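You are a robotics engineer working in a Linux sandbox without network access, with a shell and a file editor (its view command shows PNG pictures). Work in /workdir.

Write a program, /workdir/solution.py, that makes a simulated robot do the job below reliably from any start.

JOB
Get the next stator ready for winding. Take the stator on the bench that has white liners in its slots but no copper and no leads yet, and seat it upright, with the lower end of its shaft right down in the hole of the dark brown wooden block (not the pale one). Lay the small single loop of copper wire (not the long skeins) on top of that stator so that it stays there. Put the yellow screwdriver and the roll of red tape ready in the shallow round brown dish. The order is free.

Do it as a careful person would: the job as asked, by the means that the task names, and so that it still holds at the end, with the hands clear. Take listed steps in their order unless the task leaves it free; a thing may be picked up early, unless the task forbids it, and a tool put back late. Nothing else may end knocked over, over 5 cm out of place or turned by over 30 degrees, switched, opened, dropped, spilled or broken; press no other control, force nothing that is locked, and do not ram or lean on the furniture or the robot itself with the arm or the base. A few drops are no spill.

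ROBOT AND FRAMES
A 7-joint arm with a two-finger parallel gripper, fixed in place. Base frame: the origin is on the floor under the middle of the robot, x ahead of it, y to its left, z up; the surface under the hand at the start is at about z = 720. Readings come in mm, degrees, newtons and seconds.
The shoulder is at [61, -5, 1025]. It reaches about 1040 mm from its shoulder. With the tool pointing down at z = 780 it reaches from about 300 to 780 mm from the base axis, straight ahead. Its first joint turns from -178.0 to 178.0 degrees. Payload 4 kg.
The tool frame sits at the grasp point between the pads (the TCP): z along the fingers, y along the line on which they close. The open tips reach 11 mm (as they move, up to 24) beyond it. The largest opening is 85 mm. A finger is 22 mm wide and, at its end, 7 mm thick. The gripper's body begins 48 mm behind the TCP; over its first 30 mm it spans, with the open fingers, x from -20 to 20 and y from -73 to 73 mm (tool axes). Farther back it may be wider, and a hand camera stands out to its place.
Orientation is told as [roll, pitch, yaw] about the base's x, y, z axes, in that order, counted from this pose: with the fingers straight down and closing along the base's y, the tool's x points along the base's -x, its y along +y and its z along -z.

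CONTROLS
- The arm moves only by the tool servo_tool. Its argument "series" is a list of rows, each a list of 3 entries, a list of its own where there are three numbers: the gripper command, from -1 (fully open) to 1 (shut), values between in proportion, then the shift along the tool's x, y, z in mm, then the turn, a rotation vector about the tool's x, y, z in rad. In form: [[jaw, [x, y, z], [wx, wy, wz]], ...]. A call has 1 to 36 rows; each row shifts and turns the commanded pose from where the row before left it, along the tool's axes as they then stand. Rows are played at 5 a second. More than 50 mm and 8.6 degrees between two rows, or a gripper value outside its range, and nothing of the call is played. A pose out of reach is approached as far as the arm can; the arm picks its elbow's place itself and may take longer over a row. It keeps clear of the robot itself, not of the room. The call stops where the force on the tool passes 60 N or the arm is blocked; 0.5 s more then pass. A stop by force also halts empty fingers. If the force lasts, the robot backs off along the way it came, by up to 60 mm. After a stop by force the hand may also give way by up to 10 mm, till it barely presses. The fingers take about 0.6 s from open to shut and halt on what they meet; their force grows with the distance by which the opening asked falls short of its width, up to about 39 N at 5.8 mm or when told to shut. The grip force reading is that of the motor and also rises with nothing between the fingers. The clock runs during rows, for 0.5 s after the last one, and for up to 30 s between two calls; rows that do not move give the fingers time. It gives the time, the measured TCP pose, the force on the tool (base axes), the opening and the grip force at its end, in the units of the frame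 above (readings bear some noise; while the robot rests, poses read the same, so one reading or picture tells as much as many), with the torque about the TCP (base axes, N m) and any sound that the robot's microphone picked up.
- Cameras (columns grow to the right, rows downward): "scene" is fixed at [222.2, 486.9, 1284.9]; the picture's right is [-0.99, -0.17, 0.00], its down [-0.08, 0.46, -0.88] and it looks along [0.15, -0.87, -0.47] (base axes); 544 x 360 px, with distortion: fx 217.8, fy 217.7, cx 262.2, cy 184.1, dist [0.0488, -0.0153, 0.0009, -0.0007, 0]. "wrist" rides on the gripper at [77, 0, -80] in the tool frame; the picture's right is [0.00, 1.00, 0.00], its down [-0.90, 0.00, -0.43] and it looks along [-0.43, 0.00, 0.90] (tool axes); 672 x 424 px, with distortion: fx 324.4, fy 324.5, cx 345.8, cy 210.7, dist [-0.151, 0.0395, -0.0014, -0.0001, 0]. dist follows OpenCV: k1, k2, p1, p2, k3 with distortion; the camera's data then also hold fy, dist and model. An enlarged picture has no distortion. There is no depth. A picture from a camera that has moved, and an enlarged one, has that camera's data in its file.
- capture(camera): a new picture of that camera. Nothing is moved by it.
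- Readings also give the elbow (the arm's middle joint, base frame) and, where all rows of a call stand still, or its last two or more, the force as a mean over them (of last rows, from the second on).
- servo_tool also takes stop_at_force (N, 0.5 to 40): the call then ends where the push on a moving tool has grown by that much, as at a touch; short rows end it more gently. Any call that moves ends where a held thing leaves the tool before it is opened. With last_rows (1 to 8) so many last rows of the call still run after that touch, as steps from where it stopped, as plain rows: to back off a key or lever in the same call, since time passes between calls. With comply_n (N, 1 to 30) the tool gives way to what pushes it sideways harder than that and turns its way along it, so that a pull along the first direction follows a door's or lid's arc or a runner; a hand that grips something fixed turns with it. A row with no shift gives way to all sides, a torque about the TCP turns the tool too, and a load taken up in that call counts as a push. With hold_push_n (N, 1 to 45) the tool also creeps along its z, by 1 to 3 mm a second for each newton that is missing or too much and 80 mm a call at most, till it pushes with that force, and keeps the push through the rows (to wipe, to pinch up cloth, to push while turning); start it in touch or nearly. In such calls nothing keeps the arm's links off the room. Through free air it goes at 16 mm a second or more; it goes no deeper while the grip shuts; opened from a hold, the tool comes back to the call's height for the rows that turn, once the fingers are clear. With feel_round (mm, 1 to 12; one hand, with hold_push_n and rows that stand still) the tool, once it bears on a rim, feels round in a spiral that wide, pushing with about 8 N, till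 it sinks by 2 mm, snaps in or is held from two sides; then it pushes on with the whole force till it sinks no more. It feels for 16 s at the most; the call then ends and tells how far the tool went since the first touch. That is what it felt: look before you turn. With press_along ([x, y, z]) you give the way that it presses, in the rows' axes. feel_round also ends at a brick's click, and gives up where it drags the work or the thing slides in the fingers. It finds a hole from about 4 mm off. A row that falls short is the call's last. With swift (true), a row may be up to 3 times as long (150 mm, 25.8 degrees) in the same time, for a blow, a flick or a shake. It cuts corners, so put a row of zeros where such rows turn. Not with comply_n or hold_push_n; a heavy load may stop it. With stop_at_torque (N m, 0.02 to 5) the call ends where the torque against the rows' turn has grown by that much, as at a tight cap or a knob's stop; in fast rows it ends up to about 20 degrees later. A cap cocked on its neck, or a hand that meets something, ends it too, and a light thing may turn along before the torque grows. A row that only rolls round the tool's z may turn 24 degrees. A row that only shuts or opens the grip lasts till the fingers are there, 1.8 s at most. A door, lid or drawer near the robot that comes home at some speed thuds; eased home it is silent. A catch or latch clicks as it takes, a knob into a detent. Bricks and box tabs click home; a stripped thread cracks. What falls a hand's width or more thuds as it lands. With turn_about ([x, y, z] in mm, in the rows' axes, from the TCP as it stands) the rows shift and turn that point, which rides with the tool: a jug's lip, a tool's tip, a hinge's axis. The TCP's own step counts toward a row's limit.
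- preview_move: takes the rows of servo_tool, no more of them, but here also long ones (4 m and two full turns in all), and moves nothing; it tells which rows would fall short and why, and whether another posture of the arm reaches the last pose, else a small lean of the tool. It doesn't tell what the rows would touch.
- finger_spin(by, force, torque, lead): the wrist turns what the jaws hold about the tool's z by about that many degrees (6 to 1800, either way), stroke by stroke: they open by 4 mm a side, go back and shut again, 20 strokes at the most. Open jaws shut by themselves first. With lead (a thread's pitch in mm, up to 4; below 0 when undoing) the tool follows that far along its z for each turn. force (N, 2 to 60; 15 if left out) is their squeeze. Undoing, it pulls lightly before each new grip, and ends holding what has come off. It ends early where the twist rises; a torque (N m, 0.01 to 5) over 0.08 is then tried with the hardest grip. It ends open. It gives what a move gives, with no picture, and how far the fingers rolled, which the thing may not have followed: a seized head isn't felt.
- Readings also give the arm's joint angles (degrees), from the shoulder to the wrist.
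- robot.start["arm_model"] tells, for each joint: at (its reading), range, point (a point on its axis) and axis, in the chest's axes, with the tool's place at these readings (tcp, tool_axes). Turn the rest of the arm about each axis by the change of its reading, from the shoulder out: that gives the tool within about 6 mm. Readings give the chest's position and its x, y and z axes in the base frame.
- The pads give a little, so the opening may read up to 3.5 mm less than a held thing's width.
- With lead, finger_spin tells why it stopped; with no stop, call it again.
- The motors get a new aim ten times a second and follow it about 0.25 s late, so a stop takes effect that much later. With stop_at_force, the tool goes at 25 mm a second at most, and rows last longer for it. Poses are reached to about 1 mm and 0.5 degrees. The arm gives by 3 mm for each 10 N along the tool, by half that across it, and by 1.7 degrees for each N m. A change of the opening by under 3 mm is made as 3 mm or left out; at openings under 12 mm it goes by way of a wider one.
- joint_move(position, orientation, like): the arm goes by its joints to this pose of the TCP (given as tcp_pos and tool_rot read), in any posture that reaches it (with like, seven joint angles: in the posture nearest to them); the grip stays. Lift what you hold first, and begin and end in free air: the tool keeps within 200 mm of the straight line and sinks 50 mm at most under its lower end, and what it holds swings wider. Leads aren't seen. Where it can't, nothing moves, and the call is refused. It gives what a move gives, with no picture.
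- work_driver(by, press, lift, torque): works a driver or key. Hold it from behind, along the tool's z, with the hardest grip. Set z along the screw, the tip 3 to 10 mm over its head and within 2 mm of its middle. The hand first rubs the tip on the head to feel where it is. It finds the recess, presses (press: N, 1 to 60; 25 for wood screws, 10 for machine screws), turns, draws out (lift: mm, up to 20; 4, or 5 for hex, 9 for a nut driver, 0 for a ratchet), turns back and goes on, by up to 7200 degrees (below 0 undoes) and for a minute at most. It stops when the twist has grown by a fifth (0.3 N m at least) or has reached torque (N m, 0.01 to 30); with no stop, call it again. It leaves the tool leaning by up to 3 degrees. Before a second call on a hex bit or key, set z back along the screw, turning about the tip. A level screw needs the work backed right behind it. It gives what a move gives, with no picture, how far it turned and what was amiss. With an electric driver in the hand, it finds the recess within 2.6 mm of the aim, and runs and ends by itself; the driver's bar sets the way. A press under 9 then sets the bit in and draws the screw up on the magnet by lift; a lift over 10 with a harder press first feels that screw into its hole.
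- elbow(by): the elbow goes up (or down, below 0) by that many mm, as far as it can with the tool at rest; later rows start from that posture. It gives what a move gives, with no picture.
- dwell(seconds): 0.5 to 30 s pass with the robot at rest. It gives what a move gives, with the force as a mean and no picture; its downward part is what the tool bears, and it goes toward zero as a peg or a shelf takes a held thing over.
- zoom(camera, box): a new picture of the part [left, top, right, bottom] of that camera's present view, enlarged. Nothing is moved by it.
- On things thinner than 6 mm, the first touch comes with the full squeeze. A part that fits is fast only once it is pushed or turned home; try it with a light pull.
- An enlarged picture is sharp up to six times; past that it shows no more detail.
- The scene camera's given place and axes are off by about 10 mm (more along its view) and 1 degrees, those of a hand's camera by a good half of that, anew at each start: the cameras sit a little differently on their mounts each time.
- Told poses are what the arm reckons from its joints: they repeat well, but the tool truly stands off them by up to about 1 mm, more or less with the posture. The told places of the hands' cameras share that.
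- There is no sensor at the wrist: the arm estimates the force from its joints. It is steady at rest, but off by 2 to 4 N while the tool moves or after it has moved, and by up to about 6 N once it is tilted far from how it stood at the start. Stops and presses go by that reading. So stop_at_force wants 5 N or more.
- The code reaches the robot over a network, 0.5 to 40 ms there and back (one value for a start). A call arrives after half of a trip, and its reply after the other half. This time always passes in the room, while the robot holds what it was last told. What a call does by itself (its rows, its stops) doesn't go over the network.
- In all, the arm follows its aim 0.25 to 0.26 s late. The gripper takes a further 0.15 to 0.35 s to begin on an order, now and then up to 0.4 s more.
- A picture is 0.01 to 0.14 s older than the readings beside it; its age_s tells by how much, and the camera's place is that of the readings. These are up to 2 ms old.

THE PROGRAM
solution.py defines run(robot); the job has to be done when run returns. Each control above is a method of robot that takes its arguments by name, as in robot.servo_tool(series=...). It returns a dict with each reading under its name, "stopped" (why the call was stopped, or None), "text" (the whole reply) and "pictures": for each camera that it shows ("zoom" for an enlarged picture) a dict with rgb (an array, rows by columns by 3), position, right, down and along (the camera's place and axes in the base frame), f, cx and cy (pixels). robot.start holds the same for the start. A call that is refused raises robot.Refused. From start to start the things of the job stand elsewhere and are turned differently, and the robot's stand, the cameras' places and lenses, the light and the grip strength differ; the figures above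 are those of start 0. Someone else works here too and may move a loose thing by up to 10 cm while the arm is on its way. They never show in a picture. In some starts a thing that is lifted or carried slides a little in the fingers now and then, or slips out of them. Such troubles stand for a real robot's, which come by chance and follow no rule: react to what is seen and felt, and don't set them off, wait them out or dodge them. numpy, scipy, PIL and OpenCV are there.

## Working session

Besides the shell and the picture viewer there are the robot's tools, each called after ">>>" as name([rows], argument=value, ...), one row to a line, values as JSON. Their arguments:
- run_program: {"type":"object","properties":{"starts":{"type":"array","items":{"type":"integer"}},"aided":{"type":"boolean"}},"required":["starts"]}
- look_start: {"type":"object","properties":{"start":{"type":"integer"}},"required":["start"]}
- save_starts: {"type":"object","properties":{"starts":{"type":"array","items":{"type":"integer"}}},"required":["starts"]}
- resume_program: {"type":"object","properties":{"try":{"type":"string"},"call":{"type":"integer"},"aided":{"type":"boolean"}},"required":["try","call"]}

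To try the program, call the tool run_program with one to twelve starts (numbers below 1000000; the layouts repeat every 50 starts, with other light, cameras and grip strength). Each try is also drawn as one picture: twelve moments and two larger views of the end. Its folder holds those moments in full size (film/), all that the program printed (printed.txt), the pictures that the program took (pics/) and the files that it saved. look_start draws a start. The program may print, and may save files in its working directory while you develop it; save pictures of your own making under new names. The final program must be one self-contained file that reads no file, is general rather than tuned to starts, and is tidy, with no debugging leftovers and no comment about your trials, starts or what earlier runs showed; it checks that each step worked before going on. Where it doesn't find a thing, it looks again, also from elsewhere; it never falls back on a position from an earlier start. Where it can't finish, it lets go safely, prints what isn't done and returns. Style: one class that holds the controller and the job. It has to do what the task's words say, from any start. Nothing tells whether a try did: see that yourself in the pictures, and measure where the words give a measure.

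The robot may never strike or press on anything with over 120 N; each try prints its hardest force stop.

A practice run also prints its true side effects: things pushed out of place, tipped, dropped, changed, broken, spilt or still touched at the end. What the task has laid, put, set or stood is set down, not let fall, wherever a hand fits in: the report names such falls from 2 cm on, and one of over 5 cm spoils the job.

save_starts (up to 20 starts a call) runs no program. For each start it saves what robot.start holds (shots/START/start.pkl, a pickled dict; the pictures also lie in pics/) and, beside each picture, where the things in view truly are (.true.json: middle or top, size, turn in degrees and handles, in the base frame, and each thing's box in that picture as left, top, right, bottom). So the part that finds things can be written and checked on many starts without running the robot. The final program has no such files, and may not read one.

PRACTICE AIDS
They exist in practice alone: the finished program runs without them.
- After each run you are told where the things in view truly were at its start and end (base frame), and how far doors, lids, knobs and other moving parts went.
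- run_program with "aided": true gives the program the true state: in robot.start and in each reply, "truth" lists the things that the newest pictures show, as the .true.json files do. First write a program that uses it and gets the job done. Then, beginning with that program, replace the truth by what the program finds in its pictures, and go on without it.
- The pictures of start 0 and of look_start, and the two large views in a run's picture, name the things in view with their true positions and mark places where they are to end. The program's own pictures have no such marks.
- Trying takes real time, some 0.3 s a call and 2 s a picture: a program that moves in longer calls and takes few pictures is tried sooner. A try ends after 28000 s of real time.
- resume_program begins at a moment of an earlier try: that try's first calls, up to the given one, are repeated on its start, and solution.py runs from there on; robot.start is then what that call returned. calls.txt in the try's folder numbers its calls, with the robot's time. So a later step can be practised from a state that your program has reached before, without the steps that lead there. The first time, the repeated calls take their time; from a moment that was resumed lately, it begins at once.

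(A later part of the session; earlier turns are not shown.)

```bash
cd /workdir && ls && wc -l src/* && cat src/p0_head.py src/p1*.py src/p2*.py
```

```text
pics
runs
shots
solution.py
src
start0
tools
view
   33 src/collect.py
   54 src/dev.py
   49 src/p0_head.py
  147 src/p1_motion.py
  107 src/p2_camera.py
   54 src/p3_layers.py
  213 src/p4_shapes.py
  399 src/p5_job.py
 1056 total
"""Get a lined stator ready for winding.

The tape and the screwdriver go into the dish, the stator is seated in the dark block,
and the copper loop is laid on it, round its shaft. Everything is found with the hand's
camera. Lengths are in mm and, unless said otherwise, in the base frame.
"""
from types import SimpleNamespace

import cv2
import numpy as np
from scipy.optimize import least_squares
from scipy.spatial.transform import Rotation

UP = np.array([0.0, 0.0, 1.0])
TOOL_AT_ZERO = np.diag([-1.0, 1.0, -1.0])
BENCH = 720.0
BENCH_MIDDLE, BENCH_REACH = np.array([620.0, -190.0, BENCH]), 500.0
CLUTTER = 48.0                      # the height of the low things on the bench
SHAFT_END, BEARING_TOP, SHAFT_TOP = -38.3, 18.7, 75.7   # along the stator, from its liners
HOLE_DEPTH = 20.0

# Where each thing belongs, and how much higher it lies there than on the bench.
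HOMES = {"tape": ("dish", 6), "screwdriver": ("dish", 18), "stator": ("block", 25),
         "loop": ("stator", 66)}

# The bench is looked over from these places: x, y, distance, heading, slant (degrees).
SURVEY = [(430, -430, 420, -45, 10), (420, -40, 420, 0, 10), (700, -120, 400, -70, -5),
          (800, 30, 360, 0, -15), (680, 40, 340, 70, 20)]


class WindingPrep:
    """The arm's controller, its sight and the job."""

    def __init__(self, robot):
        self.robot = robot
        self.jaw = -1.0
        self.read(robot.start)
        lens, arm = robot.start["pictures"]["wrist"], robot.start["arm_model"]
        self.lens_place = self.rot.T @ (np.array(lens["position"]) - self.pos)
        self.lens_along = self.rot.T @ np.array(lens["along"])
        self.shoulder = np.array(arm["point"][1]) + robot.start["chest position"]
        self.hand_length = np.linalg.norm(np.subtract(arm["tcp"], arm["point"][5]))
        self.mount_error = np.zeros(6)
        self.bench_colour = None
        self.shapes = self.make_shapes()
        self.random = np.random.default_rng(0)
        self.things = {}
        self.held = None
        self.view = None

    # ------------------------------------------------------------------ geometry

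    @staticmethod
    def unit(v):
        v = np.asarray(v, float)
        return v / np.linalg.norm(v, axis=-1, keepdims=True)

    @staticmethod
    def level(angle):
        """The level unit vector with this bearing (degrees)."""
        return np.array([np.cos(np.radians(angle)), np.sin(np.radians(angle)), 0.0])

    @staticmethod
    def bearing(v):
        return np.degrees(np.arctan2(v[1], v[0]))

    @staticmethod
    def apart(a, b):
        """The distance of two points in plan."""
        return np.hypot(a[..., 0] - b[..., 0], a[..., 1] - b[..., 1])

    @staticmethod
    def turned(axis, angle):
        return Rotation.from_euler(axis, angle, degrees=True).as_matrix()

    @classmethod
    def swing(cls, a, b):
        """The shortest rotation that takes unit vector a to unit vector b."""
        normal = np.cross(a, b)
        size = np.linalg.norm(normal)
        return Rotation.from_rotvec(normal * np.arctan2(size, a @ b) / max(size, 1e-9))

    @classmethod
    def pointing(cls, heading, lean=0.0):
        """The tool's axes with the camera's side at this heading and the fingers leaning to it."""
        return cls.turned("z", heading + 180) @ TOOL_AT_ZERO @ cls.turned("y", lean)

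    @staticmethod
    def tip_reach(opening):
        """How far the fingertips stand beyond the TCP at this opening."""
        return np.interp(opening, [0, 15, 30, 40, 50, 62, 75, 85],
                         [24.0, 24.3, 23.6, 22.6, 21.0, 18.5, 14.8, 11.0])

    def viewpoint(self, target, distance, heading, slant):
        """The pose whose camera looks at target, slanting from upright towards the fingers."""
        rot = self.pointing(heading, np.degrees(np.arcsin(-self.lens_along[0])) - slant)
        return target - rot @ (self.lens_place + distance * self.lens_along), rot

    # ------------------------------------------------------------------ motion

    def read(self, reply):
        self.reply = reply
        self.pos = np.array(reply["tcp_pos"], float)
        self.rot = self.turned("xyz", reply["tool_rot"]) @ TOOL_AT_ZERO
        self.opening = reply["opening"]
        return reply

    def split(self, pos, rot, near):
        """The tool's lean from upright (rad), its heading and the last joint's roll (degrees)."""
        lean = self.swing(-UP, rot[:, 2])
        roll = self.bearing(lean.inv().apply(rot[:, 0])) - self.bearing(pos)
        roll = near + (roll - near + 180) % 360 - 180
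        return lean.as_rotvec(), roll + self.bearing(pos), roll

    def line(self, start, end, step=45.0, turn=7.0):
        """Poses along a straight line, rolling the way round that the last joint allows."""
        lean0, heading0, roll = self.split(*start, self.reply["joint angles"][6])
        lean1, heading1, _ = self.split(*end, np.clip(roll, -15, 15))
        angle = np.hypot(np.degrees(np.linalg.norm(lean1 - lean0)), heading1 - heading0)
        count = int(np.ceil(max(np.linalg.norm(end[0] - start[0]) / step, angle / turn, 1)))
        return [(start[0] + share * (end[0] - start[0]),
                 Rotation.from_rotvec(lean0 + share * (lean1 - lean0)).as_matrix()
                 @ self.pointing(heading0 + share * (heading1 - heading0)))
                for share in np.arange(1, count + 1) / count]

    def move(self, pos, rot=None, step=45.0, touch=None):
        """Go straight to a pose. Gives the reason where the robot stopped short, else None."""
        poses = [(self.pos, self.rot)]
        poses += self.line(poses[0], (pos, self.rot if rot is None else rot), step)
        rows = [[self.jaw, (rot0.T @ (pos1 - pos0)).tolist(),
                 Rotation.from_matrix(rot0.T @ rot1).as_rotvec().tolist()]
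                for (pos0, rot0), (pos1, rot1) in zip(poses, poses[1:])]
        rows.append([self.jaw, [0, 0, 0], [0, 0, 0]])
        options = {} if touch is None else {"stop_at_force": touch}
        for first in range(0, len(rows), 36):
            if self.read(self.robot.servo_tool(series=rows[first:first + 36], **options))["stopped"]:
                break
        return self.reply["stopped"]

    def go(self, pos, rot=None, step=45.0):
        """A move through free air, which has to arrive."""
        stopped = self.move(pos, rot, step)
        if not stopped and np.linalg.norm(self.pos - pos) > 3:
            stopped = self.move(pos, rot, step)
        if stopped or np.linalg.norm(self.pos - pos) > 15:
            raise RuntimeError(stopped or "a place was out of reach")

    def grip(self, opening):
        self.jaw = float(np.clip(1 - opening / 42.5, -1, 1))
        self.read(self.robot.servo_tool(series=[[self.jaw, [0, 0, 0], [0, 0, 0]]] * 2))

    # ------------------------------------------------------------------ reach and room

    def stretch(self, pos, rot):
        """The distance from the shoulder to the wrist."""
        return np.linalg.norm(pos - self.hand_length * rot[:, 2] - self.shoulder)

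    def gaps(self, points, but=None):
        """How far each point is from the nearest known thing, taken as upright cylinders."""
        gaps = np.full(len(points), 100.0)
        for name, thing in self.things.items():
            for x, z, radius in self.shapes[name].bulk if name != but else ():
                top = thing.place + thing.rot @ [x, 0, z]
                gaps = np.minimum(gaps, np.maximum(self.apart(points, top) - radius, points[:, 2] - top[2]))
        return gaps

    def hand_points(self, pos, rot):
        """Outer points of the fingers, the gripper's body, the camera and what is held."""
        half = self.opening / 2
        points = np.array([[x, side * y, z] for side in (-1, 1) for x, y, z in (
            (0, half + 8, self.tip_reach(self.opening)), (0, half + 32, -45), (38, 35, -85),
            (-38, 35, -85), (-45, 30, -150), (100, 45, -75), (60, 45, -60))])
        if self.held:
            outline = self.shapes[self.held.shape].outline
            points = np.r_[points, self.held.place + outline @ self.held.rot.T]
        return pos + points @ rot.T

    def awkwardness(self, pos, rot, but=None):
        """A cost for a pose: hard to reach, close to something, or a long way round to turn to."""
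        stretches = [self.stretch(pos + lift * UP, rot) for lift in (0, 60)]
        _, now, roll = self.split(self.pos, self.rot, self.reply["joint angles"][6])
        _, heading, roll = self.split(pos, rot, np.clip(roll, -15, 15))
        return (4 * max(0, max(stretches) - 690) + 4 * max(0, 290 - min(stretches))
                + 8 * max(0, 20 - self.gaps(self.hand_points(pos, rot), but).min())
                + 0.1 * abs(heading - now) + 0.8 * max(0, abs(roll) - 140))

    def travel(self, pos, rot, step=45.0):
        """Go to a pose as low as is safe: up, across over whatever is in the way, and down."""
        for height in min(self.pos[2], pos[2]) + np.arange(0, 200, 12):
            ends = [(p + max(0, height - p[2]) * UP, r) for p, r in ((self.pos, self.rot), (pos, rot))]
            points = np.concatenate([self.hand_points(*pose) for pose in self.line(*ends, 25, 12)])
            if points[:, 2].min() > BENCH + CLUTTER + 8 and self.gaps(points).min() > 12:
                break
        for pose in ends + [(pos, rot)]:
            if np.linalg.norm(pose[0] - self.pos) > 1.5 or np.abs(pose[1] - self.rot).max() > 0.01:
                self.go(*pose, step)
    # ------------------------------------------------------------------ the hand's camera

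    def look(self):
        self.view = self.view_of(self.robot.capture(camera="wrist")["pictures"]["wrist"])
        if self.bench_colour is not None:
            self.add_layers(self.view)
        return self.view

    def view_of(self, picture):
        """A picture with its camera and the mask of what the fingers leave free."""
        left, _, right = np.linalg.svd(np.column_stack([picture[k] for k in ("right", "down", "along")]))
        view = SimpleNamespace(
            rgb=np.asarray(picture["rgb"]), told_place=np.array(picture["position"], float),
            told_axes=left @ right, dist=np.array(picture["dist"], float),
            matrix=np.array([[picture["f"], 0, picture["cx"]],
                             [0, picture["fy"], picture["cy"]], [0, 0, 1.0]]),
            pos=self.pos, rot=self.rot, opening=self.opening)
        self.correct(view, self.mount_error)
        self.mask_fingers(view)
        return view

    @staticmethod
    def correct(view, error):
        view.place = view.told_place + view.told_axes @ error[:3]
        view.axes = view.told_axes @ Rotation.from_rotvec(error[3:], degrees=True).as_matrix()

    def mask_fingers(self, view):
        height, width = view.rgb.shape[:2]
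        pixels = np.dstack(np.meshgrid(np.arange(1.5, width, 4), np.arange(1.5, height, 4)))
        rays = self.rays(view, pixels) @ view.axes.T @ view.rot
        eye = view.rot.T @ (view.place - view.pos)
        hidden = np.zeros(pixels.shape[:2], bool)
        for face in (19.0, 12.0, 4.0, -4.0, -12.0):
            reach = (face - eye[0]) / np.minimum(rays[..., 0], -1e-6)
            back = self.tip_reach(view.opening) - eye[2] - reach * rays[..., 2]
            out = np.abs(eye[1] + reach * rays[..., 1]) - view.opening / 2
            thick = np.interp(back, [0, 10, 28, 48, 58, 100], [8, 12, 16, 19, 34, 62])
            inner = np.interp(back, [40, 75], [-1, min(-1, 8 - view.opening / 2)])
            hidden |= (back > (-2 if face < 15 else 42)) & (out > inner) & (out < thick)
        view.free = cv2.resize((~hidden).astype(np.float32), (width, height))

    def rays(self, view, pixels):
        """Unit rays through these pixels, in the camera's axes."""
        flat = cv2.undistortPointsIter(np.reshape(pixels, (-1, 1, 2)).astype(float), view.matrix,
                                       view.dist, None, None, (cv2.TERM_CRITERIA_COUNT, 20, 0))
        rays = self.unit(np.column_stack([flat[:, 0], np.ones(len(flat))]))
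        return rays.reshape(np.shape(pixels)[:-1] + (3,))

    @staticmethod
    def project(view, points):
        """Columns and rows at which these points show; far outside for those that don't."""
        local = (points - view.place).astype(np.float32) @ view.axes.astype(np.float32)
        depth = np.maximum(local[..., 2], 1.0)
        x, y = local[..., 0] / depth, local[..., 1] / depth
        k1, k2, p1, p2, k3 = view.dist.astype(np.float32)
        r2 = x * x + y * y
        outside = r2 > 2.2
        r2 = np.minimum(r2, 2.2)
        gain = 1 + r2 * (k1 + r2 * (k2 + r2 * k3))
        (fx, _, cx), (_, fy, cy) = view.matrix[:2].astype(np.float32)
        column = fx * (x * gain + 2 * p1 * x * y + p2 * (r2 + 2 * x * x)) + cx
        row = fy * (y * gain + p1 * (r2 + 2 * y * y) + 2 * p2 * x * y) + cy
        return np.where(outside, np.float32(-99), column), row

    def sample(self, view, layer, points):
        """A layer of the picture, read at a two-dimensional array of points."""
        return cv2.remap(layer, *self.project(view, points), cv2.INTER_LINEAR)

    def calibrate(self, views):
        """Find how the camera truly sits on the hand, from features that the views share."""
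        sift, matcher, features, pairs = cv2.SIFT_create(1500, 3, 0.012), cv2.BFMatcher(), [], []
        for view in views:
            grey = cv2.cvtColor(view.rgb, cv2.COLOR_RGB2GRAY)
            free = cv2.erode((view.free > 0.5).astype(np.uint8), np.ones((25, 25), np.uint8))
            points, codes = sift.detectAndCompute(grey, free)
            if len(points) < 10:
                continue
            rays = self.rays(view, np.array([p.pt for p in points]) - 0.25)
            for other, other_rays, other_codes in features:
                good = np.array([(a.queryIdx, a.trainIdx)
                                 for a, b in matcher.knnMatch(codes, other_codes, k=2)
                                 if a.distance < 0.78 * b.distance]).reshape(-1, 2).astype(int)
                pairs.append((view, other, rays[good[:, 0]], other_rays[good[:, 1]]))
            features.append((view, rays, codes))

        def misses(error):
            for view in views:
                self.correct(view, error)
            found = []
            for view, other, rays, other_rays in pairs:
                a, b = rays @ view.axes.T, other_rays @ other.axes.T
                line = self.unit(other.place - view.place)
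                spread = np.sqrt(2 - (a @ line) ** 2 - (b @ line) ** 2)
                found.append(view.matrix[0, 0] * (np.cross(a, b) @ line) / spread)
            return np.concatenate(found)

        error = np.zeros(6)
        for limit in (20.0, 5.0, 1.5):
            keep = np.abs(misses(error)) < limit
            error = least_squares(lambda e: np.r_[misses(e)[keep], e / [12, 12, 12, 2, 2, 2]],
                                  error, loss="soft_l1", f_scale=limit / 4).x
        misses(error)
        self.mount_error = error
        for view in views:
            self.mask_fingers(view)
        return keep.sum()
```

```bash
cd /workdir && cat src/p3*.py src/p4*.py
```

```text
    # ------------------------------------------------------------------ colours

    @staticmethod
    def log_colour(view):
        """Brightness, redness and yellowness of each pixel, on a logarithmic scale."""
        log = np.log(cv2.GaussianBlur(view.rgb.astype(np.float32), (0, 0), 0.7) + 6)
        return cv2.transform(log, np.float32([[0, 1, 0], [1, -1, 0], [0, 1, -1]]))

    def note_bench_colour(self, views):
        """All colours are judged against the bare bench, the commonest dark thing in sight."""
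        points, seen = self.plan(BENCH_MIDDLE, 330, 6.0, BENCH), []
        for view in views:
            free = self.sample(view, view.free, points) > 0.99
            seen.append(self.sample(view, self.log_colour(view), points)[free])
        seen = np.concatenate(seen)
        low, high = np.percentile(seen[:, 0], [15, 45])
        self.bench_colour = np.median(seen[(seen[:, 0] >= low) & (seen[:, 0] <= high)], axis=0)

    def add_layers(self, view):
        """Soft masks, from 0 to 1, of the materials that the job's things are made of."""
        def ramp(values, none, full):
            return np.clip((values - none) / (full - none), 0, 1)

        light, red, yellow = cv2.split(self.log_colour(view) - self.bench_colour)
        pale = light - 2.5 * red
        ground = cv2.morphologyEx(pale, cv2.MORPH_OPEN, np.ones((11, 11), np.uint8))
        liner = (ramp(pale - ground, 0.35, 0.9) * ramp(ground, 0.3, -0.1)
                 * ramp(red, 0.12, 0.02) * ramp(red, -0.4, -0.25))
        layers = {
            "light": light,
            "red": red,
            "pale": pale,
            "tape": ramp(red, 0.35, 0.55) * ramp(yellow, 0.3, 0.15) * ramp(light, -1.1, -0.8),
            "amber": ramp(yellow, 0.5, 0.85),
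            "black": ramp(light, 0.4, 0.0) * ramp(yellow, 0.4, 0.15) * ramp(red, 0.15, 0.03),
            "copper": ramp(red, 0.14, 0.3) * ramp(light, 0.5, 0.0) * ramp(yellow, 0.7, 0.5)
            * ramp(yellow, -0.02, 0.08),
            "wood": ramp(light, 0.0, 0.2) * ramp(light, 1.1, 0.85) * ramp(red, 0.02, 0.08),
            "ruddy": ramp(red - yellow, -0.14, -0.05),
            "blue": ramp(red, -0.35, -0.55) * ramp(yellow, -0.15, -0.3),
            "dark": ramp(light, -0.6, -1.0),
            "brown": ramp(red, 0.05, 0.15) * ramp(red, 0.6, 0.45) * ramp(red - yellow, 0.0, 0.08),
            "speckle": ramp(cv2.GaussianBlur(liner, (0, 0), 4), 0.0, 0.2),
        }
        view.layers = {name: np.dstack([layer, view.free]).astype(np.float32)
                       for name, layer in layers.items()}

    @staticmethod
    def plan(middle, reach, pitch, height):
        """A level square grid of points."""
        steps = np.arange(-reach, reach + pitch / 2, pitch)
        x, y = np.meshgrid(middle[0] + steps, middle[1] + steps)
        return np.dstack([x, y, np.full_like(x, height)])

    # ------------------------------------------------------------------ the things' shapes

    @staticmethod
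    def egg(length, width, z, taper=0.0, count=48):
        """An oval outline from its half sizes, narrower towards +x by taper."""
        t = (np.arange(count) + 0.5) * 2 * np.pi / count
        return np.column_stack([length * np.cos(t), np.sin(t) * (width - taper * np.cos(t)),
                                np.full(count, z)])

    @classmethod
    def rings(cls, radii, z, count=48):
        """Circles about the z axis, ordered by bearing."""
        return np.stack([cls.egg(r, r, z, 0, count) for r in radii], 1).reshape(-1, 3)

    @classmethod
    def square(cls, half):
        circle = cls.rings([1.0], 0)
        return half * circle / np.abs(circle).max(1, keepdims=True)

    @staticmethod
    def strip(start, end, sides, z=0.0, count=8):
        return np.array([[x, y, z] for x in np.linspace(start, end, count) for y in sides], float)

    @classmethod
    def liners(cls, margin, z):
        """The outlines of a stator's two rings of slot liners."""
        found = []
        for slot in range(28):
            middle, length, width = ((50.5, 6.5, 4.0), (35.4, 6.6, 3.3))[slot % 2]
            outline = cls.egg(length + margin, width + margin, z, -0.45 * (width + margin), 6)
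            found.append((outline + [middle, 0, 0]) @ cls.turned("z", slot * 360 / 28))
        return np.concatenate(found)

    @classmethod
    def make_shapes(cls):
        """Each thing's look and size, in its own frame.

        rest: the frame's height over the bench. turns: the bearings worth telling apart.
        patches: (layer, whether it shows there, points).
        edges: (layer, a clear contrast or None for any, points on its high side and on its low one).
        tilt, spin: how far a fit may turn it about its x and y axes, and about its z axis.
        outline: its lowest, outermost points.
        bulk: the cylinders that the hand keeps clear of, as x and z of the top, and radius.
        """
        rings, strip, square = cls.rings, cls.strip, cls.square

        def shape(rest, patches, edges=(), turns=(0,), tilt=(0, 0), spin=0, outline=None, bulk=()):
            return SimpleNamespace(rest=rest, patches=patches, edges=edges, turns=turns,
                                   tilt=tilt, spin=spin, outline=outline, bulk=bulk)

        def sectors(layer, points, count=4):
            return [(layer, True, part) for part in np.array_split(points, count)]

        def loop(length, width, taper):
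            def line(margin):
                return cls.egg(length + margin, width + margin, 0, taper)
            return shape(
                4, sectors("copper", line(0)) + [("copper", False, line(m)) for m in (-10, 11)],
                [("copper", 0.6, line(2), line(6.5)), ("copper", 0.6, line(-2), line(-6.5))],
                turns=range(0, 360, 15), tilt=(12, 12), spin=20, outline=line(5)[::6] - 4 * UP,
                bulk=[(0, 4, 38)])

        stator_edges = [("pale", 1.0, cls.liners(0, 0), cls.liners(2.2, -1)),
                        ("light", 0.8, rings([5.7], SHAFT_TOP, 24), rings([3.3], SHAFT_TOP, 24))]
        return {
            "tape": shape(
                19, sectors("tape", rings([23, 27], 0, 24))
                + [("tape", False, rings([5, 12], 0, 12)), ("tape", False, rings([46], -8))],
                [("tape", 0.6, rings([21.5], 0, 32), rings([17.5], 0, 32)),
                 ("tape", 0.6, rings([29], 0, 16), rings([33], 0, 16))],
                tilt=(20, 20), outline=rings([31], -19, 12), bulk=[(0, 0, 31)]),
            "screwdriver": shape(
                10, [("amber", True, strip(-56, -49, [-4, 0, 4], 4, 4)),
                     ("black", True, strip(-42, -22, [-5, 0, 5], 4)),
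                     ("amber", True, strip(-13, 22, [-5, 0, 5], 4)),
                     ("amber", False, strip(-82, -68, [-4, 0, 4], 0, 4)),
                     ("amber", False, strip(-60, 80, [-17, 17], 0, 16))],
                [("amber", 0.6, strip(-14, 16, [-7, 7]), strip(-14, 16, [-12, 12])),
                 ("amber", 0.6, strip(40, 80, [-2, 2]), strip(40, 80, [-7, 7])),
                 ("black", 0.6, strip(-42, -22, [-8, 8]), strip(-42, -22, [-13, 13])),
                 ("amber", 0.6, strip(-50, -16, [-6, -2, 2, 6], 9, 2),
                  strip(-45, -21, [-6, -2, 2, 6], 9, 2))],
                turns=range(0, 360, 8), tilt=(0, 20), spin=12, outline=strip(-62, 132, [0], -10, 12),
                bulk=[(x, 10, 14) for x in range(-50, 130, 20)]),
            "loop": loop(36.5, 20.5, 6.8),
            "squeezed loop": loop(40, 14.5, 2.5),
            "block": shape(
                45, [("wood", True, np.r_[square(22), square(48)]), ("ruddy", True, square(35)),
                     ("dark", True, rings([2, 5], 0, 8))],
                [("light", 0.8, rings([11.5], 0), rings([7.5], 0)),
                 ("light", 0.4, square(53), square(57))],
                turns=range(0, 90, 10), spin=12, bulk=[(0, 0, 78)]),
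            "dish": shape(
                40, sectors("brown", rings([75, 85, 95], -4), 2)
                + [("brown", False, rings([110, 116], -6)), ("brown", True, rings([40, 55], -33))],
                [("red", 0.12, rings([98], 0, 72), rings([104], 0, 72))], bulk=[(0, 0, 101)]),
            "stator": shape(
                38, sectors("speckle", rings([35, 43, 50], 0)) + [("copper", False, rings([25, 35], 0))],
                stator_edges, tilt=(28, 28), spin=14, bulk=[(0, 20, 62), (0, SHAFT_TOP, 25)]),
            "gripped stator": shape(
                38, [("black", True, rings([3], SHAFT_TOP, 8))],
                stator_edges + [("pale", None, rings([59.6], -2, 112), rings([62], -2, 112))],
                spin=14, outline=np.r_[rings([61], -19, 12), [SHAFT_END * UP]]),
            "wound stator": shape(
                45, sectors("speckle", rings([20, 30, 40], -3), 3)
                + [("copper", True, rings([26, 32], 3)), ("black", True, rings([6, 14], 0)),
                   ("copper", False, rings([6, 14], 0)), ("copper", False, rings([52, 58], -5)),
                   ("speckle", False, rings([58, 64], -5)), ("black", False, rings([62, 70], -20)),
                   ("ruddy", False, rings([58, 64], -25))],
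                bulk=[(0, 0, 52), (0, 80, 45)]),
            "spool": shape(
                92, sectors("blue", rings([22, 40, 56], 0)) + [("blue", False, rings([68], 0))],
                bulk=[(0, 0, 61)]),
        }

    # ------------------------------------------------------------------ finding things

    def search(self, name, views, middle, reach, rise=0.0):
        """The likeliest level poses of a thing within reach of middle, from plan views."""
        shape, pitch, plans = self.shapes[name], 2.5, {}
        height = BENCH + shape.rest + rise
        half = int(max(np.linalg.norm(p, axis=1).max() for _, _, p in shape.patches) / pitch) + 2
        inner = np.s_[half:-half, half:-half]
        for layer, _, points in shape.patches:
            if (layer, points[0, 2]) not in plans:
                grid = self.plan(middle, reach + half * pitch, pitch, height + points[0, 2])
                seen = np.array([self.sample(view, view.layers[layer], grid) for view in views])
                seen[..., 0] *= seen[..., 1]
                seen = seen.sum(axis=0)
                plans[layer, points[0, 2]] = seen / np.maximum(seen[..., 1:], 1)
        scores = np.ones((len(shape.turns),) + grid[inner].shape[:2], np.float32)
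        for score, angle in zip(scores, shape.turns):
            for layer, shows, points in shape.patches:
                kernel = np.zeros((2 * half + 1, 2 * half + 1), np.float32)
                cells = np.rint(points @ self.turned("z", -angle) / pitch).astype(int) + half
                np.add.at(kernel, (cells[:, 1], cells[:, 0]), 1 / len(points))
                total, free = cv2.split(cv2.filter2D(plans[layer, points[0, 2]], -1, kernel)[inner])
                share = np.maximum(total, 0) / (free + 0.15)
                score *= share if shows else 1 - share
        best, found = scores.max(axis=0), []
        while len(found) < 3 and best.max() ** (1 / len(shape.patches)) > 0.35:
            row, column = np.unravel_index(best.argmax(), best.shape)
            place = np.r_[grid[inner][row, column, :2], height]
            found.append(SimpleNamespace(
                place=place, rot=self.turned("z", shape.turns[scores[:, row, column].argmax()]),
                patches=best.max() ** (1 / len(shape.patches))))
            best[self.apart(grid[inner], place) < 25] = 0
        return found

    def agreement(self, shape, views, places, rots, gap=9.0):
        """For many poses: how well the patches match, and the edges, read across at most gap."""
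        def seen(layer, points):
            spots = places[:, None] + points @ rots.transpose(0, 2, 1)
            found = np.hstack([self.sample(view, view.layers[layer], spots) for view in views])
            if self.held:
                before_fingers = (spots - views[0].pos) @ views[0].rot[:, 0] > 12
                found[..., 1][before_fingers & (self.apart(spots, views[0].pos) < 50)] = 1
            return found[..., 0], found[..., 1]

        def mean(values, free):
            return (values * free).sum(1) / (free.sum(1) + 0.15 * free.shape[1] / len(views))

        patches, edges = [], []
        for layer, shows, points in shape.patches:
            share = mean(*seen(layer, points))
            patches.append(share if shows else 1 - share)
        for layer, clear, high_side, low_side in shape.edges:
            across = low_side - high_side
            inward = across * np.maximum(0, 1 - gap / np.linalg.norm(across, axis=1))[:, None] / 2
            high, high_free = seen(layer, high_side + inward)
            low, low_free = seen(layer, low_side - inward)
            contrast = (high - low) / clear if clear else np.abs(high - low)
            edges.append([np.tanh(contrast), high_free * low_free])
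        return np.prod(patches, axis=0) ** (1 / len(patches)), mean(*np.concatenate(edges, axis=-1))

    def fit(self, name, views, guess, limits, tries, about=None, doubt=0.0):
        """Improve a pose by a random search that narrows step by step.

        The limits are those of three shifts along and three turns about the axes of the pose
        about (its own, if there is none), and of a spin about its own z axis. Doubt is the
        cost of each millimetre, or two degrees, that the pose is changed by.
        """
        about, limits, elite = about or guess, np.array(limits, float), np.zeros((1, 7))
        for stage in range(16):
            count = tries if stage < 4 else 200
            sizes = 0.74 ** stage * self.random.choice([0.1, 0.7], size=(count, 7))
            noise = self.random.normal(size=(count, 7)) * sizes * limits
            steps = np.r_[elite, elite[self.random.integers(len(elite), size=count)] + noise]
            steps = np.clip(steps, -limits, limits)
            turns = Rotation.from_rotvec(steps[:, 3:6] @ about.rot.T, degrees=True).as_matrix()
            places = about.place + steps[:, :3] @ about.rot.T + turns @ (guess.place - about.place)
            rots = turns @ guess.rot @ self.turned("z", steps[:, 6:])
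            gap = np.interp(stage, [4, 12], [6.0, 2.4])
            patches, edges = self.agreement(self.shapes[name], views, places, rots, gap)
            change = np.linalg.norm(steps * [1, 1, 1, 0.5, 0.5, 0.5, 0], axis=1)
            order = np.argsort(doubt * change - edges - 0.3 * patches)
            elite = steps[order[:max(3, 24 - 3 * stage)]]
        places, rots = places[order[:1]], rots[order[:1]]
        (patches,), (edges,) = self.agreement(self.shapes[name], views, places, rots)
        return SimpleNamespace(place=places[0], rot=rots[0], patches=patches, edges=edges)

    def find(self, name, views, middle, reach, rise=0.0):
        """The pose of a thing that lies within reach of middle, so high over the bench, or None."""
        shape = self.shapes[name]
        free = rise > 0 or name == "stator"
        limits = np.r_[12, 12, free * np.r_[5, shape.tilt, 0], shape.spin]
        found = [self.fit(name, views, guess, limits, 3000 if name == "stator" else 400)
                 for guess in self.search(name, views, middle, reach, rise)]
        found = [self.fit(name, views, thing, limits / 4, 300) for thing in found]
        enough = 0.33 if len(views) == 1 else 0.26
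        found = [thing for thing in found if thing.edges > enough and thing.patches > 0.5]
        return max(found, key=lambda thing: thing.edges + thing.patches, default=None)
```

```bash
cd /workdir && cat src/p5*.py; cat src/dev.py; cat tools/build.sh
```

```text
    # ------------------------------------------------------------------ looking for things

    def look_over_bench(self):
        views = []
        for x, y, distance, heading, slant in SURVEY:
            self.travel(*self.viewpoint(np.array([x, y, BENCH]), distance, heading, slant))
            views.append(self.look())
        return views

    def survey(self):
        """Look over the bench, calibrate the camera and note where everything lies."""
        views = [self.view_of(self.robot.start["pictures"]["wrist"])]
        side = np.sign(self.reply["joint angles"][6])
        self.travel(*self.viewpoint(np.array([600.0, -60.0, BENCH]), 420, side * 120, 25))
        views += [self.look()] + self.look_over_bench()
        self.calibrate(views)
        self.note_bench_colour(views)
        for view in views:
            self.add_layers(view)
        for name in ("dish", "block", *HOMES):
            self.note(name, views, BENCH_MIDDLE, BENCH_REACH)
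        for name in ("spool", "wound stator"):
            for thing in self.search(name, views, BENCH_MIDDLE, BENCH_REACH):
                if thing.patches > 0.5 and self.gaps(np.array([[*thing.place[:2], BENCH]]))[0] > 20:
                    self.things[name] = thing
                    break

    def note(self, name, views, middle, reach):
        """Look for a thing in these views, on the bench or where it belongs, and remember it."""
        found = [self.find(name, views, middle, reach)]
        home, rise = HOMES.get(name, (None, 0))
        if home in self.things and self.apart(self.things[home].place, middle) < reach + 60:
            found.append(self.find(name, views, self.things[home].place, 70, rise))
        found = [thing for thing in found if thing]
        if found:
            self.things[name] = max(found, key=lambda thing: thing.edges + thing.patches)
        return bool(found)

    def overlook(self, target, distance):
        """Take a picture of a place from wherever is handiest."""
        poses = [(abs(slant - 10) * 0.4, self.viewpoint(target, distance, heading, slant))
                 for heading in range(0, 360, 20) for slant in (25, 10, -5, -20)]
        self.travel(*min(poses, key=lambda p: p[0] + self.awkwardness(*p[1]))[1])
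        return self.look()

    def locate(self, name):
        """Find a thing afresh, with an empty hand: where it last was, then all over the bench."""
        self.grip(85)
        if name in self.things:
            last = self.things[name].place
            for distance in (270, 400):
                if self.note(name, [self.overlook(last, distance)], last, distance * 0.55):
                    return self.things[name]
        views = self.look_over_bench()
        for some in [views] + [[view] for view in views]:
            if self.note(name, some, BENCH_MIDDLE, BENCH_REACH):
                last = self.things[name].place
                if self.note(name, [self.overlook(last, 270)], last, 130):
                    return self.things[name]
        self.things.pop(name, None)
        raise RuntimeError(f"the {name} is not to be found")

    def hover(self, name, plan):
        """Go to where plan(thing) says and look, till the thing is seen to stay put.

        The plan gives the pose to look from, and the pose to go on to, which is returned.
        """
        for _ in range(5):
            last = self.things[name]
            self.travel(*plan(last)[0])
            self.check_hold(self.look())
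            if self.note(name, [self.view], last.place, 130):
                if self.apart(self.things[name].place, last.place) < 12:
                    return plan(self.things[name])[1]
            elif self.held:
                self.find_while_carrying(name)
            else:
                self.locate(name)
        raise RuntimeError(f"the {name} was not seen to lie still")

    def find_while_carrying(self, name):
        """Look for a thing from higher up and to either side, without tilting what is held."""
        last, pos = self.things[name].place, self.pos
        for side in (0, 90, -90):
            self.travel(pos + 80 * UP + side * self.rot[:, 1], self.rot)
            if self.note(name, [self.look()], last, 150):
                return
        raise RuntimeError(f"the {name} is not to be seen")

    # ------------------------------------------------------------------ holding things

    def take(self, name, shape=None):
        """Note that the hand now holds this thing, how, and where it came from."""
        thing = self.things.pop(name)
        self.held = SimpleNamespace(
            name=name, shape=shape or name, place=self.rot.T @ (thing.place - self.pos),
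            rot=self.rot.T @ thing.rot, width=self.opening, source=(self.pos, self.rot))
        self.held.place[1] = 0

    def in_hand(self):
        """Where the held thing is, in the base frame."""
        return SimpleNamespace(place=self.pos + self.rot @ self.held.place,
                               rot=self.rot @ self.held.rot)

    def tool_for(self, place, rot):
        """The tool's pose that brings the held thing to this pose."""
        tool = rot @ self.held.rot.T
        return place - tool @ self.held.place, tool

    def check_hold(self, view=None):
        """Make sure that a held thing is still in the hand; with a view, see how it now sits."""
        if self.held and self.opening < self.held.width - 6:
            raise RuntimeError(f"the {self.held.name} has slipped out of the fingers")
        if self.held and view:
            held, tool = self.held, SimpleNamespace(place=self.pos + 8 * self.rot[:, 2], rot=self.rot)
            limits = np.array([16, 1.5, 16, 2, 35, 2, self.shapes[held.shape].spin])
            found = [self.fit(held.shape, [view], self.in_hand(), limits, 2500, tool, 0.006) for _ in range(3)]
            seen = max(found, key=lambda thing: thing.edges)
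            if seen.edges < 0.22:
                raise RuntimeError(f"the {held.name} is not seen where it was held")
            held.place, held.rot = self.rot.T @ (seen.place - self.pos), self.rot.T @ seen.rot

    def release(self, wider, back):
        """Open the fingers a little and draw them back from the thing, which stays where it is."""
        self.grip(self.held.width + wider)
        self.things[self.held.name] = self.in_hand()
        self.held = None
        self.go(self.pos + back, step=15)

    def recover(self):
        """After trouble: put back what is still held, and get the hand clear."""
        if self.held:
            self.read(self.robot.dwell(seconds=1))
            if self.opening > self.held.width - 6:
                pos, rot = self.held.source
                try:
                    self.travel(pos + 40 * UP, rot, step=25)
                except RuntimeError:
                    pos, rot = np.r_[self.pos[:2], pos[2]], self.rot
                self.move(pos, rot, step=4, touch=6)
            self.grip(self.held.width + 20)
            thing = self.things[self.held.name] = self.in_hand()
            thing.place[2] = BENCH + self.shapes[self.held.name].rest
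            self.held = None
        elif self.opening < 70:
            self.grip(self.opening + 15)
        self.move(self.pos - 50 * self.rot[:, 2] + 20 * UP, step=15)

    def hover_to_pinch(self, name, headings, along, height, width, upright=2):
        """Hover over a flat thing and give the pose for a grip from above.

        The fingertips come to stand along the thing's x axis and so high over the bench.
        upright is the cost of each degree that the tool leans.
        """
        def poses(thing, heading, lean):
            rot = self.pointing(self.bearing(thing.rot[:, 0]) + heading, lean)
            tips = thing.place + along * thing.rot[:, 0]
            tips[2] += height - self.shapes[name].rest + 11 * abs(rot[2, 0])
            pos = tips - self.tip_reach(width) * rot[:, 2]
            return (pos - 65 * rot[:, 2], rot), (pos, rot)

        def plan(thing):
            options = [(abs(lean) * upright, poses(thing, heading, lean))
                       for heading in headings for lean in range(-28, 29, 4)]
            return min(options, key=lambda o: o[0] + self.awkwardness(*o[1][1], but=name))[1]

        self.grip(85)
        return self.hover(name, plan)

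    def close_in(self, name, pose, opening, width, shape=None):
        """Bring the fingers round a rigid thing and grip it."""
        self.grip(opening)
        self.go(pose[0] - 40 * pose[1][:, 2], pose[1], step=15)
        if self.move(*pose, step=5, touch=9) and np.linalg.norm(self.pos - pose[0]) > 4:
            raise RuntimeError(f"the fingers met something at the {name}")
        self.grip(0)
        if abs(self.opening - width) > 6:
            raise RuntimeError(f"the fingers missed the {name}")
        self.take(name, shape)

    def lower(self, pos, rot, clear, past):
        """Lower the held thing from clear above a pose till it touches, or is past the pose.

        Gives how far above the pose it has stopped.
        """
        self.go(pos + clear * UP, rot, step=10)
        self.check_hold()
        self.move(pos - past * UP, rot, step=3, touch=6)
        self.check_hold()
        return self.pos[2] - pos[2]

    # ------------------------------------------------------------------ the job's steps

    def lay_in_dish(self, offsets, pitch, wider):
        """Lift the held thing and set it down in the dish, where there is the most room.

        It lies at one of the offsets from the middle, along and across its x axis, which
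        is tilted up by pitch.
        """
        name = self.held.name
        height = BENCH + self.shapes[name].rest + HOMES[name][1]

        def plan(dish):
            poses = [self.tool_for(np.r_[dish.place[:2], height] + self.turned("z", bearing) @ [*offset, 0],
                                   self.turned("z", bearing) @ self.turned("y", -pitch))
                     for bearing in range(0, 360, 15) for offset in offsets]
            pos, rot = min(poses, key=lambda pose: self.awkwardness(*pose, but="dish"))
            return (pos + 70 * UP, rot), (pos, rot)

        self.go(self.pos + 30 * UP, step=10)
        for _ in range(3):
            if self.lower(*self.hover("dish", plan), clear=25, past=2) < 12:
                return self.release(wider, 60 * UP)
        raise RuntimeError(f"the {name} doesn't go down into the dish")

    def put_tape_in_dish(self):
        pos, rot = self.hover_to_pinch("tape", range(0, 360, 15), along=0, height=6, width=61)
        self.things["tape"].rot = self.turned("z", self.bearing(rot[:, 0]))
        self.close_in("tape", (pos, rot), opening=85, width=61)
        self.lay_in_dish([(48, 0), (-48, 0)], pitch=0, wider=10)

    def put_screwdriver_in_dish(self):
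        pose = self.hover_to_pinch("screwdriver", (0, 180), along=0, height=4, width=19)
        self.close_in("screwdriver", pose, opening=44, width=19)
        self.lay_in_dish([(-12, 18), (-12, -18)], pitch=8, wider=14)

    def plan_stator_grip(self, stator):
        """Take the shaft from the side and above, which keeps the heavy load near the shoulder."""
        axis = stator.rot[:, 2]
        pos, lean = stator.place + 46 * axis, self.swing(UP, axis).as_matrix()
        rot = min((lean @ self.pointing(heading, 55) for heading in range(0, 360, 5)),
                  key=lambda r: self.awkwardness(pos, r, "stator") + max(0, self.stretch(pos, r) - 600))
        return (pos - 60 * rot[:, 2] + 35 * UP, rot), (pos, rot)

    def draw_stator_out(self):
        """Far out the arm can't bear the whole stator, so it rises as it is drawn in.

        The disc is steered between its neighbours; it may pass between the spool's flanges.
        """
        def room(points):
            return np.minimum(self.gaps(points, but="spool"), self.gaps(points) + 20).min()

        start = self.pos[2]
        for count in range(16):
            disc = self.in_hand().place
            if np.hypot(*disc[:2]) < 780 and self.gaps(disc[None])[0] > 85:
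                break
            ways = {turn: self.level(self.bearing(-disc) + turn) for turn in range(-75, 76, 3)}
            turn = max(ways, key=lambda t: min(room(disc + np.outer([20, 40, 60], ways[t])), 90) - abs(t) / 8)
            self.move(self.pos + 20 * ways[turn] + (2 if count else 5) * UP, step=7)
            self.check_hold()
        self.held.source = np.r_[self.pos[:2], start], self.rot
        self.go(np.r_[self.pos[:2], start + 35], step=10)

    def plan_seating(self, block):
        """The pose with the shaft down in the hole, and one beside it from which the hole shows."""
        place = block.place - (HOLE_DEPTH + SHAFT_END) * UP
        rot = self.in_hand().rot
        upright = self.swing(rot[:, 2], UP).as_matrix() @ rot
        options = []
        for turn in range(0, 360, 10):
            pos, tool = self.tool_for(place, self.turned("z", turn) @ upright)
            for side in (-125, 125):
                aside = pos + (HOLE_DEPTH + 22) * UP + self.turned("z", self.bearing(tool[:, 2])) @ [-80, side, 0]
                cost = (self.awkwardness(pos, tool, "block") + self.awkwardness(aside, tool, "block")
                        + max(0, 360 - self.stretch(pos, tool)) + 0.3 * self.apart(aside, BENCH_MIDDLE))
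                options.append((cost, (aside, tool), (pos, tool)))
        return min(options, key=lambda option: option[0])[1:]

    def seat_stator(self):
        if "block" not in self.things:
            self.locate("block")
        self.locate("stator")
        self.grip(50)
        pose = self.hover("stator", self.plan_stator_grip)
        self.close_in("stator", pose, opening=50, width=15, shape="gripped stator")
        self.draw_stator_out()
        for _ in range(4):
            pos, rot = self.hover("block", self.plan_seating)
            self.go(pos + (HOLE_DEPTH + 15) * UP, rot, step=25)
            self.check_hold(self.look())
            rot = self.in_hand().rot
            pose = self.tool_for(self.things["block"].place - (HOLE_DEPTH + SHAFT_END) * UP,
                                 self.swing(rot[:, 2], UP).as_matrix() @ rot)
            if abs(self.lower(*pose, clear=HOLE_DEPTH + 6, past=9)) < 5:
                return self.release(30, 40 * UP - 50 * self.rot[:, 2])
            self.go(pose[0] + (HOLE_DEPTH + 22) * UP, step=10)
        raise RuntimeError("the shaft doesn't go into the hole")

    def squeeze_loop(self):
        """Close on the thin loop in short stages, with the fingertips sliding on the bench."""
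        pos, rot = self.hover_to_pinch("loop", (0, 180), along=-4, height=1, width=70, upright=8)
        self.grip(70)
        self.go(pos - 10 * rot[:, 2], rot, step=15)
        for _ in range(3):
            self.move(pos - 6 * UP, step=2, touch=5)
            if self.pos[2] < pos[2] + 2:
                break
        rows, last = [], self.opening
        for opening in (63, 56, 49, 42, 35):
            self.jaw = 1 - opening / 42.5
            rise = self.tip_reach(opening) - self.tip_reach(last)
            rows += [[self.jaw, [0, 0, 0], [0, 0, 0]], [self.jaw, [0, 0, -0.7 * rise], [0, 0, 0]]]
            last = opening
        self.read(self.robot.servo_tool(series=rows))
        self.take("loop", "squeezed loop")
        self.go(self.pos + 20 * UP, step=5)
        self.go(self.pos + 50 * UP, step=15)
        self.check_hold(self.look())

    def lay_loop(self):
        """Squeeze the loop from outside, so that it stays level, and lower it over the shaft."""
        def plan(stator):
            place = stator.place + (BEARING_TOP + 5) * UP
            rot = self.in_hand().rot
            pos, tool = min((self.tool_for(place, self.turned("z", turn) @ rot) for turn in range(0, 360, 15)),
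                            key=lambda pose: self.awkwardness(*pose, but="stator"))
            return (pos + (SHAFT_TOP + 15) * UP - 38 * tool[:, 0], tool), (pos, tool)

        if not self.in_place("stator"):
            raise RuntimeError("the loop has to wait for the stator")
        self.squeeze_loop()
        pos, rot = self.hover("stator", plan)
        self.go(pos + SHAFT_TOP * UP, rot, step=15)
        if self.lower(pos, rot, clear=SHAFT_TOP - BEARING_TOP + 5, past=0) > 8:
            self.go(self.pos + 70 * UP, step=10)
            raise RuntimeError("the loop doesn't go down over the shaft")
        self.release(28, 75 * UP)

    # ------------------------------------------------------------------ the whole job

    def in_place(self, name):
        """Whether a thing, as last seen, is where it belongs."""
        thing, home = self.things.get(name), self.things.get(HOMES[name][0])
        if thing is None or home is None:
            return False
        if name == "stator":
            end = thing.place + SHAFT_END * thing.rot[:, 2]
            return (thing.rot[2, 2] > np.cos(np.radians(6)) and self.apart(end, home.place) < 130
                    and abs(end[2] - home.place[2] + HOLE_DEPTH) < 8)
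        if name == "loop":
            return self.apart(thing.place, home.place) < 35 and thing.place[2] > home.place[2] - 5
        return self.apart(thing.place, home.place) < 65

    def loop_lies_on(self, stator):
        """Whether the last picture shows copper all round the stator's shaft."""
        points = stator.place + self.rings(np.arange(19, 52, 1.5), 5, 60)
        copper = self.sample(self.view, self.view.layers["copper"], points.reshape(6, -1, 3))
        self.dev_copper = copper.prod(axis=-1).mean(axis=1)
        return np.sum(copper.prod(axis=-1).mean(axis=1) > 0.04) >= 4

    def confirm(self, name):
        """Look whether a thing is where it belongs; where it isn't, find it."""
        if name == "stator":
            self.locate(name)
        else:
            home = self.locate(HOMES[name][0])
            if name == "loop" and self.loop_lies_on(home):
                self.things[name] = SimpleNamespace(place=home.place, rot=home.rot)
            elif not self.note(name, [self.view], home.place, 100):
                self.locate(name)
        return self.in_place(name)

    def see_to(self, name, step, look_first):
        """Carry out a step till it is seen to have worked."""
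        for attempt in range(5):
            try:
                if (look_first or attempt) and self.confirm(name):
                    return True
                step()
                if self.confirm(name):
                    return True
            except (RuntimeError, self.robot.Refused) as trouble:
                print(f"With the {name}: {trouble}.")
                self.recover()
        return False

    def work(self):
        """Do the four steps, then look at each result once more and mend what has changed."""
        steps = {"tape": self.put_tape_in_dish, "screwdriver": self.put_screwdriver_in_dish,
                 "stator": self.seat_stator, "loop": self.lay_loop}
        done = dict.fromkeys(steps, False)
        try:
            self.survey()
            for name, step in steps.items():
                unseen = name not in self.things or HOMES[name][0] not in self.things
                done[name] = self.see_to(name, step, look_first=unseen)
            for name, step in steps.items():
                done[name] = self.see_to(name, step, look_first=True)
        except (RuntimeError, self.robot.Refused) as trouble:
            print(f"The work was broken off: {trouble}.")
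            self.grip(85)
        undone = [name for name in steps if not done[name]]
        print("Not in place: " + ", ".join(undone) + "." if undone else "The job is done.")


def run(robot):
    WindingPrep(robot).work()


# ---- development wrapper
import pickle, sys, time, traceback
np.set_printoptions(precision=1, suppress=True, linewidth=200)
TN={'tape':'insulating tape','screwdriver':'taped screwdriver','loop':'small copper coil','block':'dark varnishing stand','dish':'ceiling fan cover','stator':'lined stator'}
LOG=open('log.txt','w'); say=print
def print(*a):
    say(*a,file=LOG,flush=True)
    if isinstance(a[0],str) and a[0].split()[0] in('With','Not','The'): say(*a)
class Spy:
    def __init__(s, robot): s.r=robot; s.n=0; s.start=robot.start; s.Refused=robot.Refused; s.T={}; s.note(robot.start)
    def note(s,r):
        for t in r.get('truth') or []:
            o=s.T.get(t['name']); s.T[t['name']]=t
            if o and 'centre' in t and np.linalg.norm(np.subtract(o['centre'],t['centre']))>3: print('      truth',t['name'],t['centre'],t.get('yaw'),t.get('tilt'))
    def __getattr__(s,k):
        def f(**a):
            r=getattr(s.r,k)(**a); s.n+=1
            if k=='capture': s.note(r)
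            else:
                print('  #%d %s t=%.0f'%(s.n,k[:5],r['time_s']),np.array(r['tcp_pos']),np.array(r['tool_rot']).round(),'op',r['opening'],'F',np.array(r['ft_force']),'q',np.array(r['joint angles']).round().astype(int),r['stopped'] or '', *[l for l in r['text'].split('\n') if 'ound' in l or 'heard' in l])
            return r
        return f
class Dev(WindingPrep):
    saved=[]
    def look(s):
        v=super().look(); k=SimpleNamespace(**{a:b for a,b in vars(v).items() if a not in('free','layers')}); k.truth=dict(s.robot.T); k.label=sys._getframe(1).f_code.co_name; k.held=s.held and SimpleNamespace(**vars(s.held)); s.saved.append(k)
        print('  #%d LOOK %d'%(s.robot.n,len(s.saved)-1),k.label); return v
    def view_of(s,p):
        v=super().view_of(p)
        if not s.saved: k=SimpleNamespace(**{a:b for a,b in vars(v).items() if a!='free'}); k.truth=dict(s.robot.T); k.label='start'; k.held=None; s.saved.append(k)
        return v
    def note(s,name,views,m,r):
        ok=super().note(name,views,m,r); t=s.things.get(name)
        print('NOTE',name,ok and (t.place,'yaw %.0f tilt %.1f p%.2f e%.2f'%(s.bearing(t.rot[:,0]),np.degrees(np.arccos(min(1,t.rot[2,2]))),t.patches,t.edges))); return ok
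    def fit(s,*a,**k):
        s.last_fit=super().fit(*a,**k); return s.last_fit
    def check_hold(s,view=None):
        if s.held and view: p,r=s.held.place,s.held.rot
        try: super().check_hold(view)
        finally:
            if s.held and view: print('HOLD',s.held.name,s.held.place,'moved',s.held.place-p,'turned',np.degrees(Rotation.from_matrix(s.held.rot@r.T).as_rotvec()),'e%.2f p%.2f'%(s.last_fit.edges,s.last_fit.patches))
    def lower(s,*a,**k):
        d=super().lower(*a,**k); print('LOWER %.1f'%d); return d
    def confirm(s,name):
        ok=super().confirm(name); print('CONFIRM',name,ok,getattr(s,'dev_copper',np.zeros(0))*100 if name=='loop' else ''); return ok
    def survey(s):
        super().survey(); print('CAL',s.mount_error,s.bench_colour*10,[(n,s.things[n].place,round(float(s.things[n].patches),2)) for n in ('spool','wound stator') if n in s.things])
def run(robot):
    j=Dev(Spy(robot))
    try: j.work()
    except Exception: traceback.print_exc(file=sys.stdout)
    finally: pickle.dump((j.mount_error,j.saved),open('views.pkl','wb'))
#!/bin/sh
cd /workdir
cat src/p[0-9]*.py > solution.py
[ "$1" = dev ] && cat src/dev.py >> solution.py
python3 -c "import ast;ast.parse(open('solution.py').read())" && wc -l solution.py
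```

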